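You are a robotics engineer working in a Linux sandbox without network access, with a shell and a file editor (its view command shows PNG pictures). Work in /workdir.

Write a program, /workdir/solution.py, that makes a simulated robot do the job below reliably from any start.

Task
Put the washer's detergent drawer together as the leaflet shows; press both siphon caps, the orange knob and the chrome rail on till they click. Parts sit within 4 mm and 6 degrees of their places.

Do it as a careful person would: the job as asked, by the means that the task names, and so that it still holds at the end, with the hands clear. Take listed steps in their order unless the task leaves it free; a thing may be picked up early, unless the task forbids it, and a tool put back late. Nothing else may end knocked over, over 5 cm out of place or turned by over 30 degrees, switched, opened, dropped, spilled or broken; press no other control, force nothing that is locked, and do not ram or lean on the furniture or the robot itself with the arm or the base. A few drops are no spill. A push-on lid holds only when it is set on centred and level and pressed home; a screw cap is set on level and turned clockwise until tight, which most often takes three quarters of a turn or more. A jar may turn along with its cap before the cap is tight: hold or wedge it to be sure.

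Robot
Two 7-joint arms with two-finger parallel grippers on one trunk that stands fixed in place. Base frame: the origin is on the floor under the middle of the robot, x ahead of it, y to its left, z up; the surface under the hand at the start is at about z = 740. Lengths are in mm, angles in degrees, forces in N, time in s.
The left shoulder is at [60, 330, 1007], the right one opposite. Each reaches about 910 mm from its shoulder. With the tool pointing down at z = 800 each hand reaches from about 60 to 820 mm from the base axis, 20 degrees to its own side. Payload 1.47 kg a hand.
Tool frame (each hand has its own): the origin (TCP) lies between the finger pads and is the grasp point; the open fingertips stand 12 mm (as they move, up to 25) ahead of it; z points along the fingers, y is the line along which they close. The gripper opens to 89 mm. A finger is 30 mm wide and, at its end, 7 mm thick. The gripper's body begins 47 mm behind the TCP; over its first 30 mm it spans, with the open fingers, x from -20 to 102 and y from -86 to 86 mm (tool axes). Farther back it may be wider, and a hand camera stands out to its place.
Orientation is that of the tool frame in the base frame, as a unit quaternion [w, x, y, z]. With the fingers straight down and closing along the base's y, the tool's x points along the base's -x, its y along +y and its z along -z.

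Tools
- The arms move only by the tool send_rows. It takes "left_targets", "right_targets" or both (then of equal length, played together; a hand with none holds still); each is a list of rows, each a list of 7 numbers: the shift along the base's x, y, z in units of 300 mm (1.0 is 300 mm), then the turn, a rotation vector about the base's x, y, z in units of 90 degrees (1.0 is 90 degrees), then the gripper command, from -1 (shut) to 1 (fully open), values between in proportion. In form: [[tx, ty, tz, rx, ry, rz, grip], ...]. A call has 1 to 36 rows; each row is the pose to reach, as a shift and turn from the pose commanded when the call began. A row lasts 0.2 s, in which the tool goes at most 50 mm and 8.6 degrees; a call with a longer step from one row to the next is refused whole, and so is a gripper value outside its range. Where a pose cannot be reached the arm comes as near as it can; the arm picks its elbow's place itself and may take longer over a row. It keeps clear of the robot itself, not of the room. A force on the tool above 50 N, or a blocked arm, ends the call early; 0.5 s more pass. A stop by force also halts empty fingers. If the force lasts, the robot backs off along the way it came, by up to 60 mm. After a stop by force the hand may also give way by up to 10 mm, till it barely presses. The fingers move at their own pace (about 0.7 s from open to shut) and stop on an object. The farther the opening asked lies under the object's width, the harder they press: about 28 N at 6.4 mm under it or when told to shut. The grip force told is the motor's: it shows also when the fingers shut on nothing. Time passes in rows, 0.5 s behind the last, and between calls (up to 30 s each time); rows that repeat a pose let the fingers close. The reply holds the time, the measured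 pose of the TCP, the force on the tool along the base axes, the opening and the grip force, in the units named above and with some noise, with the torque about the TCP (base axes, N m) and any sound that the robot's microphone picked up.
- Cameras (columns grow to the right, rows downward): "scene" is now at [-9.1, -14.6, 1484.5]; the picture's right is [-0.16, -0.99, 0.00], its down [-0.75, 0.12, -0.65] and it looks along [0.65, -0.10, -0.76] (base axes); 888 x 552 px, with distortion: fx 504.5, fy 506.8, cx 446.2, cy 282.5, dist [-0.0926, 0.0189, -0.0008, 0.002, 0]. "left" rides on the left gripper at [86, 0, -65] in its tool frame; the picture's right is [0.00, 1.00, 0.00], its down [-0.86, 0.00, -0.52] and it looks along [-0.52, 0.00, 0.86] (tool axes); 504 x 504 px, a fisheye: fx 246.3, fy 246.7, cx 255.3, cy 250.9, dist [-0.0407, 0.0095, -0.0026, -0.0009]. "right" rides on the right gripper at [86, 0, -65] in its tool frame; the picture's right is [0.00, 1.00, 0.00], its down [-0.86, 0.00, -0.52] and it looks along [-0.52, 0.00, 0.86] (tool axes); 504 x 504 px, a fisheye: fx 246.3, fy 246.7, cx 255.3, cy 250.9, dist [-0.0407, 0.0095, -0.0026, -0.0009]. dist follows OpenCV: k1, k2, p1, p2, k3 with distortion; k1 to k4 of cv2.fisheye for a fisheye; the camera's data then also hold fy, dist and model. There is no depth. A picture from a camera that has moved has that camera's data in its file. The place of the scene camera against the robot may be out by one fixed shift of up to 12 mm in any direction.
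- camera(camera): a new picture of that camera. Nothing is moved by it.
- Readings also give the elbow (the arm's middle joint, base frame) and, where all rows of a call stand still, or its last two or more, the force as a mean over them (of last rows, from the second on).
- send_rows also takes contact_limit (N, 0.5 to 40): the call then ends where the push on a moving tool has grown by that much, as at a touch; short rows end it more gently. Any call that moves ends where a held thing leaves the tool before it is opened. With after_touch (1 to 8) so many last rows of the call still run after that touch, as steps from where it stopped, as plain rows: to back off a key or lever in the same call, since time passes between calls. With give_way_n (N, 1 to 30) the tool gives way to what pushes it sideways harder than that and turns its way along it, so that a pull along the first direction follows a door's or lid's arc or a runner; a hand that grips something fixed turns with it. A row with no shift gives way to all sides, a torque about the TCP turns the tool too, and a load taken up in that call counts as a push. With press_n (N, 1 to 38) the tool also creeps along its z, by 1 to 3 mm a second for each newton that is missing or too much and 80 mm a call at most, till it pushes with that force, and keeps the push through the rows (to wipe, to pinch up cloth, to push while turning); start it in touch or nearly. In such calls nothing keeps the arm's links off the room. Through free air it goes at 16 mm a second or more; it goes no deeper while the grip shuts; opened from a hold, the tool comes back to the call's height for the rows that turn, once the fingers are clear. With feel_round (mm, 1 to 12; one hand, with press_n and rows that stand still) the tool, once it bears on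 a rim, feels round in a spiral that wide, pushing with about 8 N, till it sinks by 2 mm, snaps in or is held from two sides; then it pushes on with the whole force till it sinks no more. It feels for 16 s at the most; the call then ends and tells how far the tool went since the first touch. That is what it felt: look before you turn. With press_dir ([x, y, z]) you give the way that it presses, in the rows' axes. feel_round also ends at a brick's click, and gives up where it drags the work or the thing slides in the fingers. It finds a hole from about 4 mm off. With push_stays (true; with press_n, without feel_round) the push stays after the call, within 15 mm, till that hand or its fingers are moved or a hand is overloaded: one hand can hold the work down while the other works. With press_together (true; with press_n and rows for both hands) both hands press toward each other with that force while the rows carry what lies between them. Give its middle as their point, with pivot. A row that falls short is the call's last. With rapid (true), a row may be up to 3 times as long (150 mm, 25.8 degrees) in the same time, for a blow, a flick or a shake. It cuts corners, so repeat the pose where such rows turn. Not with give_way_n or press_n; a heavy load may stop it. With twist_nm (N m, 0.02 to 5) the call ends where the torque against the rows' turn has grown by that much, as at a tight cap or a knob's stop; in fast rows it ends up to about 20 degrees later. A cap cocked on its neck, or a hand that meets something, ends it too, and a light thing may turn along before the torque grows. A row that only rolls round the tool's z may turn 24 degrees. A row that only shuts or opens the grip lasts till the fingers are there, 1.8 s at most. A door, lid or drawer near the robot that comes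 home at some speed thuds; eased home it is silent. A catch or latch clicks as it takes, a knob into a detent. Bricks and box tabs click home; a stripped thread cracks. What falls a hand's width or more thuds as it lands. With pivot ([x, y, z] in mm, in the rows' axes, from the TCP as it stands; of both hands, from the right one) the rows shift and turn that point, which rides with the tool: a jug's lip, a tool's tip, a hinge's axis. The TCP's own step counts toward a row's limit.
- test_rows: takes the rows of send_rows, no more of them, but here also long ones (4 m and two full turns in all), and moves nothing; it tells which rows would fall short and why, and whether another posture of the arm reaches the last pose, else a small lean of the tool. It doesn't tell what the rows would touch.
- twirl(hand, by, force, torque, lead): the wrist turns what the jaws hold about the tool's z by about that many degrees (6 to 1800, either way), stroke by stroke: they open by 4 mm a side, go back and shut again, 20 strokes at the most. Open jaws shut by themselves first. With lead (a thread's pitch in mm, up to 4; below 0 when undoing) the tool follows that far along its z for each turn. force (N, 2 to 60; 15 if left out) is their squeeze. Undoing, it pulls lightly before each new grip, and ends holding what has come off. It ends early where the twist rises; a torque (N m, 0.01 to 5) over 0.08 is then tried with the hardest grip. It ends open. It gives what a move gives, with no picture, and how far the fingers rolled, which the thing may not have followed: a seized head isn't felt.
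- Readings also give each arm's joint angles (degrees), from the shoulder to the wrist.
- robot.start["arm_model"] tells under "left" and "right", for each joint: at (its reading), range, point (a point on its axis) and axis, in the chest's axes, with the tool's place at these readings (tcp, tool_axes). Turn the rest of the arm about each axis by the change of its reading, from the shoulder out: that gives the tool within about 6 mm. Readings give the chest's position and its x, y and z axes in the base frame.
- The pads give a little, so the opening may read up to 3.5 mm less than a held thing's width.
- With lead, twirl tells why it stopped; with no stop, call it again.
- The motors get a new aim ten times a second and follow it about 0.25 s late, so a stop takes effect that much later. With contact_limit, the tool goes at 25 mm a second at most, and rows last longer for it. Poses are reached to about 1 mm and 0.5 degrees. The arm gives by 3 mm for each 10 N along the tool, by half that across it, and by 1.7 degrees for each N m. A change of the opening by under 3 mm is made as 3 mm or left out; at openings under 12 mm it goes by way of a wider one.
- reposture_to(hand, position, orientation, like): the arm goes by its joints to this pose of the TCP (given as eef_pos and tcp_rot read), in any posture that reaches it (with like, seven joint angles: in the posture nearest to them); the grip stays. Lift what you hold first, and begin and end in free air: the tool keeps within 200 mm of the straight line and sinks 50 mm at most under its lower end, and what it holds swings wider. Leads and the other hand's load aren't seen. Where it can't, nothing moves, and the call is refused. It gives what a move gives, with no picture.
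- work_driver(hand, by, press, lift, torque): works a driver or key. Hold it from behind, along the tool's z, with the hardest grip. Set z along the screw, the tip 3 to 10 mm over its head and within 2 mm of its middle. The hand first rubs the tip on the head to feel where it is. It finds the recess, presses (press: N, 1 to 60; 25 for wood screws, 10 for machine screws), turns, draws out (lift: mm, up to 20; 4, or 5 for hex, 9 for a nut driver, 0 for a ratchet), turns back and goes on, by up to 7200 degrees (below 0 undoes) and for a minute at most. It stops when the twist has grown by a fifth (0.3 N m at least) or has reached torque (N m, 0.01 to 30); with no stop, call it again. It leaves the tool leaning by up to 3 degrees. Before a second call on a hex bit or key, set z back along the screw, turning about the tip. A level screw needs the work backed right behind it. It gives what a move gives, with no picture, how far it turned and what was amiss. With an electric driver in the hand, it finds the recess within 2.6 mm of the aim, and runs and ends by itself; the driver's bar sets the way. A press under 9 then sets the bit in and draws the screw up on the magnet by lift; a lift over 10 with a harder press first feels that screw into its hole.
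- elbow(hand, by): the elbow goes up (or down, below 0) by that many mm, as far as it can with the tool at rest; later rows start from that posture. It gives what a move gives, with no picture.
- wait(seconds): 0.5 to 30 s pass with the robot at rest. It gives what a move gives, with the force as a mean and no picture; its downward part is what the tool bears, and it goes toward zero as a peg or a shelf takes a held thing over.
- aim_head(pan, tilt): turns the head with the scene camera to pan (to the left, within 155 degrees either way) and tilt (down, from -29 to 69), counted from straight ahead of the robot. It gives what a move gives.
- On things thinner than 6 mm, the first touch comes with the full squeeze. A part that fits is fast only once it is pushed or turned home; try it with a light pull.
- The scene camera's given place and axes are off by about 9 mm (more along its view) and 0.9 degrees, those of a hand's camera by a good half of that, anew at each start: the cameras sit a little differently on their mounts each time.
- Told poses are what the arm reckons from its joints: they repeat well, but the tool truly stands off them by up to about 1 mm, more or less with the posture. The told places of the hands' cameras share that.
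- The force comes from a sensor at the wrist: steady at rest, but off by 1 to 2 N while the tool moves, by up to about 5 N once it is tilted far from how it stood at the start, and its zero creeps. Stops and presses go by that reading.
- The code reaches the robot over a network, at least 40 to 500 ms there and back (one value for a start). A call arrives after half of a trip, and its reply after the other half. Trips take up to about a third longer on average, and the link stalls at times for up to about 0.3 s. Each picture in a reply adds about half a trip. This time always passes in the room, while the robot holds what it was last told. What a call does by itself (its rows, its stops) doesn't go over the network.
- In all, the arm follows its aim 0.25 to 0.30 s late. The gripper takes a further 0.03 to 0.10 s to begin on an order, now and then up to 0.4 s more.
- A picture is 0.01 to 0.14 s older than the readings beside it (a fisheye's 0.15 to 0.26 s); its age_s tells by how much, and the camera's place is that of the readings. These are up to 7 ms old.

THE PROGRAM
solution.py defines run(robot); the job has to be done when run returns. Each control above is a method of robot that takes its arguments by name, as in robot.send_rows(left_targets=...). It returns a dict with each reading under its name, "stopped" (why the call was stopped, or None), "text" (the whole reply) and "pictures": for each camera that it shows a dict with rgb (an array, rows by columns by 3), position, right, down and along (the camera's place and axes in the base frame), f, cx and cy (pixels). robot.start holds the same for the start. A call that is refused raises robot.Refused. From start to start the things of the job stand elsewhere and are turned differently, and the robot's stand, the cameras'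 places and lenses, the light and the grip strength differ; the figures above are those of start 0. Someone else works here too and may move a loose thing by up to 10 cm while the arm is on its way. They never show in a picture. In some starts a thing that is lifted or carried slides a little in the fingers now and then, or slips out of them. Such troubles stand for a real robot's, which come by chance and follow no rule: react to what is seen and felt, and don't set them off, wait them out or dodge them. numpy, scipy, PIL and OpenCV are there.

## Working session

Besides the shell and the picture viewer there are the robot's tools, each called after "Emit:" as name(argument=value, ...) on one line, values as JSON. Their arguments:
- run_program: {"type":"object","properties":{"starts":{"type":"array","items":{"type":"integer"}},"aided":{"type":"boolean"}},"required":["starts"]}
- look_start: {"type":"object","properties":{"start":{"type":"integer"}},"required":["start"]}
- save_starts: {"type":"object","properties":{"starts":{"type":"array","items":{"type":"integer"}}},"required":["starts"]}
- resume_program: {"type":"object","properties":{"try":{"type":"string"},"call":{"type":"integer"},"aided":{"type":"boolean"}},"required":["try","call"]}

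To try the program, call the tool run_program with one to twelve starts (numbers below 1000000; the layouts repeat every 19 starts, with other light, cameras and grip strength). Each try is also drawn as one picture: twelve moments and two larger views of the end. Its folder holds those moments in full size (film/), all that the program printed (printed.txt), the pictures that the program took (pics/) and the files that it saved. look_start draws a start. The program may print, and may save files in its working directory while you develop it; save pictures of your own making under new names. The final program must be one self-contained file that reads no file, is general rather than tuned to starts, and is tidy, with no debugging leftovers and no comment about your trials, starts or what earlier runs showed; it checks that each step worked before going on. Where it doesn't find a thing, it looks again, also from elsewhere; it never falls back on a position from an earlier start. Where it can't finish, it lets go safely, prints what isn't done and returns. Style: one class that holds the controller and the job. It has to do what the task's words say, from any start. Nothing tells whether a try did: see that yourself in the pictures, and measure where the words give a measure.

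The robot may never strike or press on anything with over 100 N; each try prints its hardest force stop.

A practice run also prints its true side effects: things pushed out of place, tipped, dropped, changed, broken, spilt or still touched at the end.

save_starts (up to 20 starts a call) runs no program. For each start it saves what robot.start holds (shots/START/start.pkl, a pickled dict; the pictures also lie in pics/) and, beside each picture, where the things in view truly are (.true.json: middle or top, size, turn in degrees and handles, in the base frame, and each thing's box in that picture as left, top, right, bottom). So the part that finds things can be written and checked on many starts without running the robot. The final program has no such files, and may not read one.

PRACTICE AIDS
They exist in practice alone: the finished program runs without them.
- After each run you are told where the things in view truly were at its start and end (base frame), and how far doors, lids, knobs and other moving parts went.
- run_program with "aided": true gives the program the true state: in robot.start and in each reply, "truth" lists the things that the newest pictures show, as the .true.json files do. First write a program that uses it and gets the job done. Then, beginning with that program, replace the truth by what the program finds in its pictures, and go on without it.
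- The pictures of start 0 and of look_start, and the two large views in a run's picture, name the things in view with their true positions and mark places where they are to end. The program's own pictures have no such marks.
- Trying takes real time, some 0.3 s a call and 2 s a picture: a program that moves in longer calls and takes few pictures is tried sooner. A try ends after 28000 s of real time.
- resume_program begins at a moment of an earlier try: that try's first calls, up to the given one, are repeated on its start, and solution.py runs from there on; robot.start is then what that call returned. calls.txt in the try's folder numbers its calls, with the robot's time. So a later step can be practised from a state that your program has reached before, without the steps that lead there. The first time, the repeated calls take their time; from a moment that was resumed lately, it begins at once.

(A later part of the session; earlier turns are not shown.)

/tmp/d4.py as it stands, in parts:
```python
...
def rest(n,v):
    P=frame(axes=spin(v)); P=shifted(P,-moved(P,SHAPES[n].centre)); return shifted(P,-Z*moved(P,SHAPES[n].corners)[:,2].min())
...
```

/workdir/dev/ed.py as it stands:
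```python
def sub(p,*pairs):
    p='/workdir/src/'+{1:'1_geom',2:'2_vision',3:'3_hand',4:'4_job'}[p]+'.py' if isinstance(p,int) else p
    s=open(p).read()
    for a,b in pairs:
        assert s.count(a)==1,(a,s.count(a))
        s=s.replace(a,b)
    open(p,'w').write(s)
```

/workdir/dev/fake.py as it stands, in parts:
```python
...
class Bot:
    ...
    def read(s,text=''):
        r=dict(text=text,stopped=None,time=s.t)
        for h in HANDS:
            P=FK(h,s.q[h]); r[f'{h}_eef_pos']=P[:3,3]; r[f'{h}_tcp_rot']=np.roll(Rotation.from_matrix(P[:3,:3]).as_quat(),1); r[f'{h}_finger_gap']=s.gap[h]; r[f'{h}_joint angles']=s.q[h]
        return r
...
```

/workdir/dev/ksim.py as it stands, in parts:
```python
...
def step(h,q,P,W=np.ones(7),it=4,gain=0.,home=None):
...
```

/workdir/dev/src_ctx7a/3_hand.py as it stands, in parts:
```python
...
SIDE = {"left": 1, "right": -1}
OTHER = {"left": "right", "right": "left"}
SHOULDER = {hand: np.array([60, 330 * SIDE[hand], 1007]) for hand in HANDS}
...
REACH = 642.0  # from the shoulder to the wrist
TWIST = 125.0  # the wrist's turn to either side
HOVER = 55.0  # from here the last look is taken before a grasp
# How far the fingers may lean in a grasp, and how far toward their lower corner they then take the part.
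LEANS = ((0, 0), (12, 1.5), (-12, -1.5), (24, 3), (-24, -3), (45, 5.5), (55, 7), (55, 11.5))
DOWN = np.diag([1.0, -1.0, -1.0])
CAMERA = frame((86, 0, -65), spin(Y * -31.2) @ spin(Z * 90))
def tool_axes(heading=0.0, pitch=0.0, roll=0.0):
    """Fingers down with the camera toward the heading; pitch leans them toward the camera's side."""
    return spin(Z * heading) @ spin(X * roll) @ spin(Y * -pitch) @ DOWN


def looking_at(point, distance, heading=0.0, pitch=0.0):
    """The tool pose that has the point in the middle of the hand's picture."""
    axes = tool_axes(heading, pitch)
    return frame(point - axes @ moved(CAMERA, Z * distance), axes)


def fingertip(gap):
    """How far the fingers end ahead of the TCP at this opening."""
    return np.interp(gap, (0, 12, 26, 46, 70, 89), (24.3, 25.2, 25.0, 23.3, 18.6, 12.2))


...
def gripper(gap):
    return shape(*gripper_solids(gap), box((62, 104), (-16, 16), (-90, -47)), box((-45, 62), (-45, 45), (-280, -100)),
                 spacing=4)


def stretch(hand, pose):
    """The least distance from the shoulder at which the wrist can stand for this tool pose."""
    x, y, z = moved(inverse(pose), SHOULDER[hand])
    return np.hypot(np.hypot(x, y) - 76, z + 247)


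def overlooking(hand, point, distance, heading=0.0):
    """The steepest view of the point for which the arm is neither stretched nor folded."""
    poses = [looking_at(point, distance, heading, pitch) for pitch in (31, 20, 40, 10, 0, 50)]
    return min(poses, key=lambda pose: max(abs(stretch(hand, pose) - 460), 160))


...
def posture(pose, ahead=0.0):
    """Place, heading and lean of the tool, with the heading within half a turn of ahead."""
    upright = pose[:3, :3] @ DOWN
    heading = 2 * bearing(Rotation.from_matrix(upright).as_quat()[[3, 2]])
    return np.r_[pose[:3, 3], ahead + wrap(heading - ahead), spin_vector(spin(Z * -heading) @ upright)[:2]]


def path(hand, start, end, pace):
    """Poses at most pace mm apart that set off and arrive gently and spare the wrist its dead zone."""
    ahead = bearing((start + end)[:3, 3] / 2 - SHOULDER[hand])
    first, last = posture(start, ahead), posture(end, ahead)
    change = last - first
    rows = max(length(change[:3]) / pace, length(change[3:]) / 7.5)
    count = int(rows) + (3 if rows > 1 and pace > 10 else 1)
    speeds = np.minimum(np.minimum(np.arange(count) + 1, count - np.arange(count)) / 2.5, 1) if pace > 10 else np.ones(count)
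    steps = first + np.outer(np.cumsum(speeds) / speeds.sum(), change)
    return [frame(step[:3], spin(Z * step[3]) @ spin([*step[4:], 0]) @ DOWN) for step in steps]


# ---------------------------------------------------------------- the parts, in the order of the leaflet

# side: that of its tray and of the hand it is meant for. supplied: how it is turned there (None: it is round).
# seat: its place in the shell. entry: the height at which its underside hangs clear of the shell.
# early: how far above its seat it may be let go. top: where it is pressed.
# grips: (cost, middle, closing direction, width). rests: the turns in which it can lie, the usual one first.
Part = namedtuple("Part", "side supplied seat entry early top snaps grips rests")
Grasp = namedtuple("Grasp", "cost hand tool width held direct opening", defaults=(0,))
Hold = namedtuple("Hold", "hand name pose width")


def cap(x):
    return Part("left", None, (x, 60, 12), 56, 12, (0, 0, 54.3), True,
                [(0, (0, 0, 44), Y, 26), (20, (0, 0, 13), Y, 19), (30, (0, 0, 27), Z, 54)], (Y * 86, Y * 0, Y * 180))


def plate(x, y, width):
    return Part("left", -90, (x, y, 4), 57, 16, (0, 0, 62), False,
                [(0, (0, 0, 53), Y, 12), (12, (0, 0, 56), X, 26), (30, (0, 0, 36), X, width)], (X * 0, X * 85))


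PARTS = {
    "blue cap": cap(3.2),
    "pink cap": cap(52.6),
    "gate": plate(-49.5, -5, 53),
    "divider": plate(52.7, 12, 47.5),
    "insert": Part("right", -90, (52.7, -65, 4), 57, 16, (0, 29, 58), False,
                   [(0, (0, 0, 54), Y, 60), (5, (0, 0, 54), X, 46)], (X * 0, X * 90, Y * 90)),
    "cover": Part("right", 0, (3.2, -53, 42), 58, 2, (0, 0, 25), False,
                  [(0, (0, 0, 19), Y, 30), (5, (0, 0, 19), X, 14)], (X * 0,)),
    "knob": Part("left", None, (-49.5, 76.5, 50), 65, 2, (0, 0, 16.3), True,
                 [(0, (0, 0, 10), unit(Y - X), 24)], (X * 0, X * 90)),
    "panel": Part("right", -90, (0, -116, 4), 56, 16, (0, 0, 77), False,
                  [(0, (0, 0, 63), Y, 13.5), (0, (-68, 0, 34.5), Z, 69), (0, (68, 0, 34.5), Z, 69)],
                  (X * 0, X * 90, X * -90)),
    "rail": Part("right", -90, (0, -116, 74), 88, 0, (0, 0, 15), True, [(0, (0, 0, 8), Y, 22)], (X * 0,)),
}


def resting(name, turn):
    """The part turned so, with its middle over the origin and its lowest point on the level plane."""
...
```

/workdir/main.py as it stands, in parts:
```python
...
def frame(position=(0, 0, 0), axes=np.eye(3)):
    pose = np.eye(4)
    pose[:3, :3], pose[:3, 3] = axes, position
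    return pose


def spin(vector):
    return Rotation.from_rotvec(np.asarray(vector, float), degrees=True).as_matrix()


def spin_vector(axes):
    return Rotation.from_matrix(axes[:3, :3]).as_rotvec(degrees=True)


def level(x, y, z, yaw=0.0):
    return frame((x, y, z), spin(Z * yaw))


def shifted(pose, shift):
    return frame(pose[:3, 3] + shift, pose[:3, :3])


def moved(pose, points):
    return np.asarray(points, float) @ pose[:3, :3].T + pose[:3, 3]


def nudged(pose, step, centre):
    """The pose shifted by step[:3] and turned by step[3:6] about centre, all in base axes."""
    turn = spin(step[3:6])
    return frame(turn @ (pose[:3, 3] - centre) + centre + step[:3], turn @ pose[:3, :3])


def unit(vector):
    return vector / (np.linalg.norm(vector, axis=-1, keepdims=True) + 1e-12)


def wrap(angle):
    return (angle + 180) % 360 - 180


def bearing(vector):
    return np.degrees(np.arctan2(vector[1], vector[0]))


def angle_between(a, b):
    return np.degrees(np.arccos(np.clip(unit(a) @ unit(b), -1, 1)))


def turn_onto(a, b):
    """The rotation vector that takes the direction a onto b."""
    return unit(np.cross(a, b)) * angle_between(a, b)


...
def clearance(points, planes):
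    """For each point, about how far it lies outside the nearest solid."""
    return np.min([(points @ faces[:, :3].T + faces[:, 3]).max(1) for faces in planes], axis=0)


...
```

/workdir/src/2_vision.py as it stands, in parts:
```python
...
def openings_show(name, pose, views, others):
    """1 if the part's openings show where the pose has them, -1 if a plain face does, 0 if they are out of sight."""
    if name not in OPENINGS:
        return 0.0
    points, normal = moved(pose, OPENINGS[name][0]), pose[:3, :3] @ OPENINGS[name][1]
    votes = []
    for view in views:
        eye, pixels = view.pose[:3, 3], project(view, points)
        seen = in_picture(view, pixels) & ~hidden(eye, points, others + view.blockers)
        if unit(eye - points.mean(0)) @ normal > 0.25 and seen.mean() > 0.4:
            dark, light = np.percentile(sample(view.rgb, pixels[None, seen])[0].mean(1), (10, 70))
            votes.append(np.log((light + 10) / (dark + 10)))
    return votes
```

```bash
cd /workdir && python3 - <<'E'
import sys; sys.path.insert(0,'dev')
from ed import sub
sub(2,('''    """1 if the part's openings show where the pose has them, -1 if a plain face does, 0 if they are out of sight."""
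''','''    """A term for the score: above 0 if the part's dark openings show where the pose has them, below if a plain face."""
'''),
('''    votes = []
''','''    contrasts = []
'''),
('''            votes.append(np.log((light + 10) / (dark + 10)))
    return votes
''','''            contrasts.append(np.log((light + 10) / (dark + 10)))
    return min(0.4 * (np.mean(contrasts) - 0.3), 0.15) if contrasts else 0.0
'''))
s=open('src/3_hand.py').read()
a=s.index('# ---------------------------------------------------------------- the parts')
head=s[:a]
head=head.replace('''LEANS = ((0, 0), (12, 1.5), (-12, -1.5), (24, 3), (-24, -3), (45, 5.5), (55, 7), (55, 11.5))
''','''LEANS = ((0, 0), (12, 1.5), (-12, -1.5), (24, 3), (-24, -3))
DEPTHS = (9, 6, 3, 1.5)  # how far the fingertips may go past the middle of a grip
''')
head=head.replace('''def overlooking(hand, point, distance, heading=0.0):
    """The steepest view of the point for which the arm is neither stretched nor folded."""
    poses = [looking_at(point, distance, heading, pitch) for pitch in (31, 20, 40, 10, 0, 50)]
''','''def overlooking(hand, point, distance, heading=0.0, pitches=(31, 20, 40, 10, 0, 50)):
    """The first of these views of the point for which the arm is neither stretched nor folded."""
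    poses = [looking_at(point, distance, heading, pitch) for pitch in pitches]
''')
head=head.replace('spin_vector(spin(Z * -heading) @ upright)[:2]]','spin_vector(upright @ spin(Z * -heading))[:2]]')
head=head.replace('spin(Z * step[3]) @ spin([*step[4:], 0]) @ DOWN)','spin([*step[4:], 0]) @ spin(Z * step[3]) @ DOWN)')
open('src/3_hand.py','w').write(head+'''# ---------------------------------------------------------------- the parts, in the order of the leaflet

# side: that of its tray and of the hand it is meant for. supplied: how it is turned there, resting by the turn rest.
# seat: its place in the shell. entry: the height at which its underside hangs clear of the shell.
# early: how far above its seat it may be let go. top: where it is pressed.
# grips: (cost, middle, closing direction, width); those from the side or from below leave its top to the other hand.
Part = namedtuple("Part", "side supplied rest seat entry early top snaps grips from_side from_below", defaults=((), ()))
Grasp = namedtuple("Grasp", "cost hand tool width held then opening", defaults=(0,))
Hold = namedtuple("Hold", "hand name pose width")


def cap(x):
    stem = [(0, (0, 0, 13), Y, 19)]
    return Part("left", None, Y * 86, (x, 60, 12), 56, 12, (0, 0, 54.3), True,
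                [(0, (0, 0, 44), Y, 26), (30, (0, 0, 27), Z, 54)], stem, stem)


def plate(x, y, width):
    return Part("left", -90, X * 0, (x, y, 4), 57, 16, (0, 0, 62), False,
                [(0, (0, 0, 53), Y, 12), (12, (0, 0, 56), X, 26), (30, (0, 0, 36), X, width), (30, (0, 0, 31), Z, 61)],
                [(0, (0, 0, 31), X, width), *[(20, (edge * (width / 2 - 6), 0, 22), Y, 3.5) for edge in (1, -1)]],
                [(0, (0, 0, 10), X, width)])


INSERT_BASE = [(0, (0, 0, 16), Y, 60), (0, (0, 0, 16), X, 46)]
PARTS = {
    "blue cap": cap(3.2),
    "pink cap": cap(52.6),
    "gate": plate(-49.5, -5, 53),
    "divider": plate(52.7, 12, 47.5),
    "insert": Part("right", -90, X * 0, (52.7, -65, 4), 57, 16, (0, 29, 58), False,
                   [(0, (0, 0, 54), Y, 60), (5, (0, 0, 54), X, 46), (30, (0, 0, 29), Z, 58)], INSERT_BASE, INSERT_BASE),
    "cover": Part("right", 0, X * 0, (3.2, -53, 42), 58, 2, (0, 0, 25), False,
                  [(0, (0, 0, 19), Y, 30), (5, (0, 0, 19), X, 14)], (), [(0, (0, 0, 9), X, 48)]),
    "knob": Part("left", None, X * 0, (-49.5, 76.5, 50), 65, 2, (0, 0, 16.3), True,
                 [(0, (0, 0, 10), unit(Y - X), 24), (30, (0, 0, 8), Z, 16)],
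                 [(0, (0, 0, -8.5), unit(Y - X), 24)], [(0, (0, 0, 3.5), unit(Y - X), 24)]),
    "panel": Part("right", -90, X * 0, (0, -116, 4), 56, 16, (0, 0, 77), False,
                  [(0, (0, 0, 63), Y, 13.5)], [(0, (end * 68, 0, 34.5), Z, 69) for end in (1, -1)]),
    "rail": Part("right", -90, X * 0, (0, -116, 74), 88, 0, (0, 0, 15), True,
                 [(0, (0, 0, 8), Y, 22), *[(30, (end * 36, 0, 8), Y, 22) for end in (1, -1)]]),
}


def resting(name, turn):
    """The part turned so, with its middle over the origin and its lowest point on the level plane."""
    model, pose = SHAPES[name], frame(axes=spin(turn))
    pose = shifted(pose, -moved(pose, model.centre))
    return shifted(pose, -Z * moved(pose, model.corners)[:, 2].min())


def symmetries(name):
    """The turns about its own axis that leave the part as it is."""
    return range(0, 360, 20 if name in ROUND else 360 if name == "panel" else 180)


def equivalents(name, pose):
    """The poses that the part may be taken to have, each with a cost: it is best kept the way round it came."""
    part, turns = PARTS[name], symmetries(name)
    if name in ROUND and abs(pose[2, 2]) < 0.8:
        turns = [bearing(pose[2, :2]) - bearing(part.grips[0][2]) + turn for turn in (90, -90)]
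    poses = [pose @ level(0, 0, 0, turn) for turn in turns]
    keep = len(turns) == 2 and pose[2, 2] > 0.8
    return [(100 * (keep and abs(wrap(bearing(pose[:3, 0]) - part.supplied)) > 90), pose) for pose in poses]


def placeable(held):
    """Whether the wrist can hold a part upright over the shell, given its pose in the tool frame."""
    return held[2, 2] < -0.68 and abs(posture(inverse(held))[3]) < 100


def grasps(name, hand, pose, now):
    """Every way of taking the part that the arm reaches, with its cost from the tool's present pose."""
    part, found = PARTS[name], []
    low_grips = () if pose[2, 2] > 0.75 else part.from_side if pose[2, 2] > -0.7 else part.from_below
    grips = [(False, *grip) for grip in part.grips] + [(True, *grip) for grip in low_grips]
    rolls = (0, 3, -3, 6, -6, 9, -9) + ((20, -20) if name in ROUND and low_grips else ())
    for (toll, pose), (low, cost, middle, closing, width), side in product(equivalents(name, pose), grips, (1, -1)):
        middle, across = moved(pose, middle), side * pose[:3, :3] @ closing
        slant = np.degrees(np.arcsin(np.clip(across[2], -1, 1)))
        heading = bearing(across) + 90
        turn = abs(wrap(heading - bearing(middle - SHOULDER[hand])))
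        if abs(slant) > 35 or turn > TWIST:
            continue
        for (pitch, edgewise), roll in product(LEANS, rolls):
            axes = tool_axes(heading, pitch, roll - slant)
            tool = frame(middle + axes @ (edgewise, 0, -fingertip(width)), axes)
            near, far = sorted(stretch(hand, tool @ frame(Z * -back)) for back in (0, HOVER))
            if far > REACH:
                continue
            held = inverse(tool) @ nudged(pose, np.r_[0, 0, 0, turn_onto(across, axes[:, 1])], middle)
            effort = toll + cost + 4 * abs(edgewise) + 5 * min(abs(roll), 10) + 0.05 * turn + 0.5 * max(200 - near, 0)
            effort += 0.05 * length(spin_vector(tool @ inverse(now))) - 0.2 * SIDE[hand] * middle[1]
            options = [(effort + 400, "put down")]
            if low and held[2, 2] > -0.4:
                options.append((effort + 200, "hand over"))
            if placeable(held):
                facing, *lean = posture(inverse(held))[3:]
                options.append((effort + 0.1 * abs(facing) + 0.7 * length(lean), "put in"))
            found += [Grasp(total - 3 * depth, hand, tool @ frame(Z * depth), width, shifted(held, Z * -depth), then)
                      for (total, then), depth in product(options, DEPTHS)]
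    return found


def apart(tool, gap, other_gap):
    """How far two grippers stay apart, the first at that pose in the frame of the other."""
    first, other = gripper(round(gap)), gripper(round(other_gap))
    return min(clearance(moved(tool, first.points), other.planes).min(),
               clearance(moved(inverse(tool), other.points), first.planes).min())


def meeting_axes(giver, tool):
    """The giver's axes at which both hands lean alike toward each other; tool is the taker's, in the giver's frame."""
    lean = angle_between(Z, tool[:3, 2]) / 2 * SIDE[giver]
    aims = [tool_axes(roll=-lean)[:, 2], tool_axes(roll=lean)[:, 2], X]
    return Rotation.align_vectors(aims, [Z, tool[:3, 2], X], weights=(1, 1, 0.1))[0].as_matrix()


def takings(giver, name, held):
    """Every way for the other hand to take a held part by its top; the tool poses are in the giver's frame."""
    found = []
    for turn, (cost, middle, closing, width), side in product(symmetries(name), PARTS[name].grips, (1, -1)):
        if closing[2] == 0:
            heading = wrap(bearing(side * closing) - 90)
            grip = frame(middle + Z * fingertip(width), tool_axes(heading))
            tool = held @ level(0, 0, 0, turn) @ grip
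            axes = meeting_axes(giver, tool)
            twists = [abs(posture(frame(axes=own))[3]) for own in (axes, axes @ tool[:3, :3])]
            if max(twists) < 110:
                effort = cost + 0.1 * sum(twists) + 0.1 * abs(heading)
                found += [Grasp(effort + toll - 3 * depth, OTHER[giver], tool @ frame(Z * depth), width,
                                inverse(grip @ frame(Z * depth)), then)
                          for (toll, then), depth in product(((0, "put in"), (200, "put down")), DEPTHS)]
    return found


''')
E
grep -n "twist(\|both_ways\|passable\|\.rests\|\.direct" src/4_job.py
```

```text
273:        rests, others = PARTS[name].rests, self.planes(name)
276:            found = (fit(name, pose, [view], spread, others) for guess in guesses for pose in both_ways(name, guess))
335:                for guess in both_ways(name, tool @ nudged(held, np.r_[Z * slide, Y * swing], Z * 15)):
460:            if grasp.direct and not self.can_put_in(grasp.hand, name, grasp.held, grasp.width):
508:        rest = min((resting(name, turn) @ level(0, 0, 0, half) for turn in PARTS[name].rests for half in (0, 180)),
518:        wanted = twist(hand, frame(spot, spin(Z * turn) @ (part @ inverse(held))[:3, :3]))
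579:            if name == "panel" and passable(self.held.hand, self.held.pose):
```

```bash
cd /workdir && wc -l src/*.py dev/*.py
```

```text
   176 src/1_geom.py
   355 src/2_vision.py
   219 src/3_hand.py
   798 src/4_job.py
    54 dev/ba.py
    76 dev/base.py
    15 dev/bench.py
    28 dev/collect.py
    37 dev/dim2.py
    30 dev/dims.py
    13 dev/dsheet.py
    55 dev/dv.py
     7 dev/ed.py
   137 dev/fake.py
    34 dev/geo.py
    18 dev/grid.py
   103 dev/hook.py
    24 dev/kb.py
    22 dev/kin.py
    39 dev/kin2.py
    17 dev/ksim.py
     5 dev/loc.py
    19 dev/mont.py
    17 dev/ms.py
     9 dev/mv.py
    26 dev/orth.py
    11 dev/pics.py
    10 dev/raw.py
    27 dev/tumble.py
     3 dev/wrapper.py
  2384 total
```

```bash
cd /workdir && cat src/1_geom.py
```

```text
"""Assembles the washer's detergent drawer in the order of its leaflet.

The drawer shell is first set down where both hands reach it. Each part is then found by fitting
a model of its outline to the pictures, picked up, measured against the shell by both hand cameras,
lowered into its place by touch, pressed home where it snaps on, and checked.

Lengths are in mm, angles in degrees, poses are 4 x 4 matrices. A part's own frame has its origin
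in the middle of its underside, with the axes of the shell: x right, y to the back, z up.
"""
import re
from collections import namedtuple
from contextlib import suppress
from functools import cache
from itertools import product

import cv2
import numpy as np
from scipy.spatial import ConvexHull
from scipy.spatial.transform import Rotation

# ---------------------------------------------------------------- poses

X, Y, Z = np.eye(3)


def frame(position=(0, 0, 0), axes=np.eye(3)):
    pose = np.eye(4)
    pose[:3, :3], pose[:3, 3] = axes, position
    return pose


def spin(vector):
    return Rotation.from_rotvec(np.asarray(vector, float), degrees=True).as_matrix()


def spin_vector(axes):
    return Rotation.from_matrix(axes[:3, :3]).as_rotvec(degrees=True)


def level(x, y, z, yaw=0.0):
    return frame((x, y, z), spin(Z * yaw))


def shifted(pose, shift):
    return frame(pose[:3, 3] + shift, pose[:3, :3])


def moved(pose, points):
    return np.asarray(points, float) @ pose[:3, :3].T + pose[:3, 3]


def nudged(pose, step, centre):
    """The pose shifted by step[:3] and turned by step[3:6] about centre, all in base axes."""
    turn = spin(step[3:6])
    return frame(turn @ (pose[:3, 3] - centre) + centre + step[:3], turn @ pose[:3, :3])


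def unit(vector):
    return vector / (np.linalg.norm(vector, axis=-1, keepdims=True) + 1e-12)


def wrap(angle):
    return (angle + 180) % 360 - 180


def bearing(vector):
    return np.degrees(np.arctan2(vector[1], vector[0]))


def angle_between(a, b):
    return np.degrees(np.arccos(np.clip(unit(a) @ unit(b), -1, 1)))


def turn_onto(a, b):
    """The rotation vector that takes the direction a onto b."""
    return unit(np.cross(a, b)) * angle_between(a, b)


inverse = np.linalg.inv
length = np.linalg.norm

# ---------------------------------------------------------------- shapes: unions of convex solids

Shape = namedtuple("Shape", "solids planes corners centre points tangents face_a face_b")


def box(xs, ys, zs, bevel=0.0):
    corners = np.array(list(product(xs, ys, zs)), float)
    inward = bevel * np.sign(corners.mean(0) - corners)
    return np.vstack([corners + inward * keep for keep in 1 - np.eye(3)]) if bevel else corners


def lathe(profile, step=12):
    angles = np.radians(np.arange(0, 360, step))
    return np.array([(r * np.cos(a), r * np.sin(a), z) for r, z in profile for a in angles])


def rounded(half_x, half_y, radius, profile):
    ring = lathe([(radius - inset, z) for inset, z in profile], step=30)
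    return np.vstack([np.abs(ring) * [sx, sy, 1] + [sx * (half_x - radius), sy * (half_y - radius), 0]
                      for sx, sy in product((1, -1), (1, -1))])


def planes_of(solid):
    return np.unique(ConvexHull(solid).equations.round(5), axis=0)


def planes_at(pose, planes):
    to_own = inverse(pose)
    return [faces @ to_own for faces in planes]


def clearance(points, planes):
    """For each point, about how far it lies outside the nearest solid."""
    return np.min([(points @ faces[:, :3].T + faces[:, 3]).max(1) for faces in planes], axis=0)


def shape(*solids, spacing=2.0):
    """Samples the outer edges of the solids, with the normals of the two faces at each."""
    planes = [planes_of(solid) for solid in solids]
    samples = []
    for solid in solids:
        hull = ConvexHull(solid)
        for i, neighbours in enumerate(hull.neighbors):
            for k, j in enumerate(neighbours):
                a, b = hull.equations[[i, j], :3]
                if j > i and a @ b < 0.9999:
                    start, end = solid[np.delete(hull.simplices[i], k)]
                    count = max(1, round(length(end - start) / spacing))
                    samples += [(start + (end - start) * (n + 0.5) / count, unit(end - start), a, b)
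                                for n in range(count)]
    points, tangents, a, b = np.array(samples).transpose(1, 0, 2)
    outer = (clearance(points + 0.4 * a - 0.2 * b, planes) > 0) & (clearance(points + 0.4 * b - 0.2 * a, planes) > 0)
    corners = np.vstack(solids)
    centre = (corners.min(0) + corners.max(0)) / 2
    return Shape(solids, planes, corners, centre, points[outer], tangents[outer], a[outer], b[outer])


def slide_plate(half):
    return shape(box((-half, half), (-1.75, 1.75), (0, 45)), box((-12.8, 12.8), (-5.9, 5.9), (45, 61.2), 1))


CAP = shape(lathe([(9.4, 0), (9.4, 29)]), lathe([(9.4, 29), (13.4, 35), (13.4, 52.5), (12, 54)]))
TRAY_PARTS = shape(box((-125, 125), (-120, 120), (0, 4)),
                   *[box((-125, 125), (side * 115, side * 120), (0, 10.5)) for side in (1, -1)],
                   *[box((side * 120, side * 125), (-120, 120), (0, 10.5)) for side in (1, -1)])
TRAY = shape(box((-124.5, 124.5), (-119.5, 119.5), (0, 10.5)), spacing=6)._replace(
    solids=TRAY_PARTS.solids, planes=TRAY_PARTS.planes)
SHAPES = {
    "shell": shape(
        box((-80, 80), (-100, -97.5), (0, 50)), box((-80, 80), (97.5, 100), (0, 50)),
        *[box((x - 1.25, x + 1.25), (-97.5, 97.5), (0, 50)) for x in (-78.75, -20.25, 26.75, 78.75)],
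        box((-19, 25.5), (-8.5, -6), (0, 50)), box((28, 77.5), (-32.5, -30), (0, 30)),
        box((-77.5, -21.5), (56, 97.5), (47.5, 50)), box((-75, 75), (-118, -100), (0, 2.5)),
        box((-57, -43), (-107, -100), (2.5, 44)), box((43, 57), (-107, -100), (2.5, 44)), spacing=3),
    "left tray": TRAY,
    "right tray": TRAY,
    "blue cap": CAP,
    "pink cap": CAP,
    "gate": slide_plate(26.6),
    "divider": slide_plate(23.7),
    "insert": shape(rounded(23.1, 30, 5, [(1.2, 0), (0, 5), (0, 58)])),
    "cover": shape(np.vstack([box((-17, 17), (-40, 40), (0,)), box((-20.5, 20.5), (-44, 44), (2.5, 7.8))]),
                   box((-23.8, 23.8), (-45.6, 45.6), (7.8, 11.2)), box((-7.5, 7.5), (-14.5, 14.5), (11.2, 25.3), 1)),
    "knob": shape(lathe([(12, 0), (12, 13.8), (10, 16)])),
    "panel": shape(box((-94.7, 94.7), (-6.3, 6.3), (0, 68.5)), box((-39, 39), (-3, 3), (68.5, 75.7)),
                   box((-62, -38), (6.3, 14.5), (0, 46)), box((38, 62), (6.3, 14.5), (0, 46)), spacing=3),
    "rail": shape(box((-54.2, 54.2), (-10.4, 10.4), (0, 13.8))),
}
ROUND = ("blue cap", "pink cap", "knob")
# Points on the face that has a part's openings, and the way that face looks.
OPENINGS = {"insert": (box(range(-18, 19, 3), range(-24, 25, 3), (58,)), Z),
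            "knob": (lathe([(radius, 0) for radius in (1, 3, 5, 7)], step=30), -Z),
            "panel": (box([*range(-59, -40), *range(41, 60)], (14.5,), range(6, 41, 6)), Y)}
```

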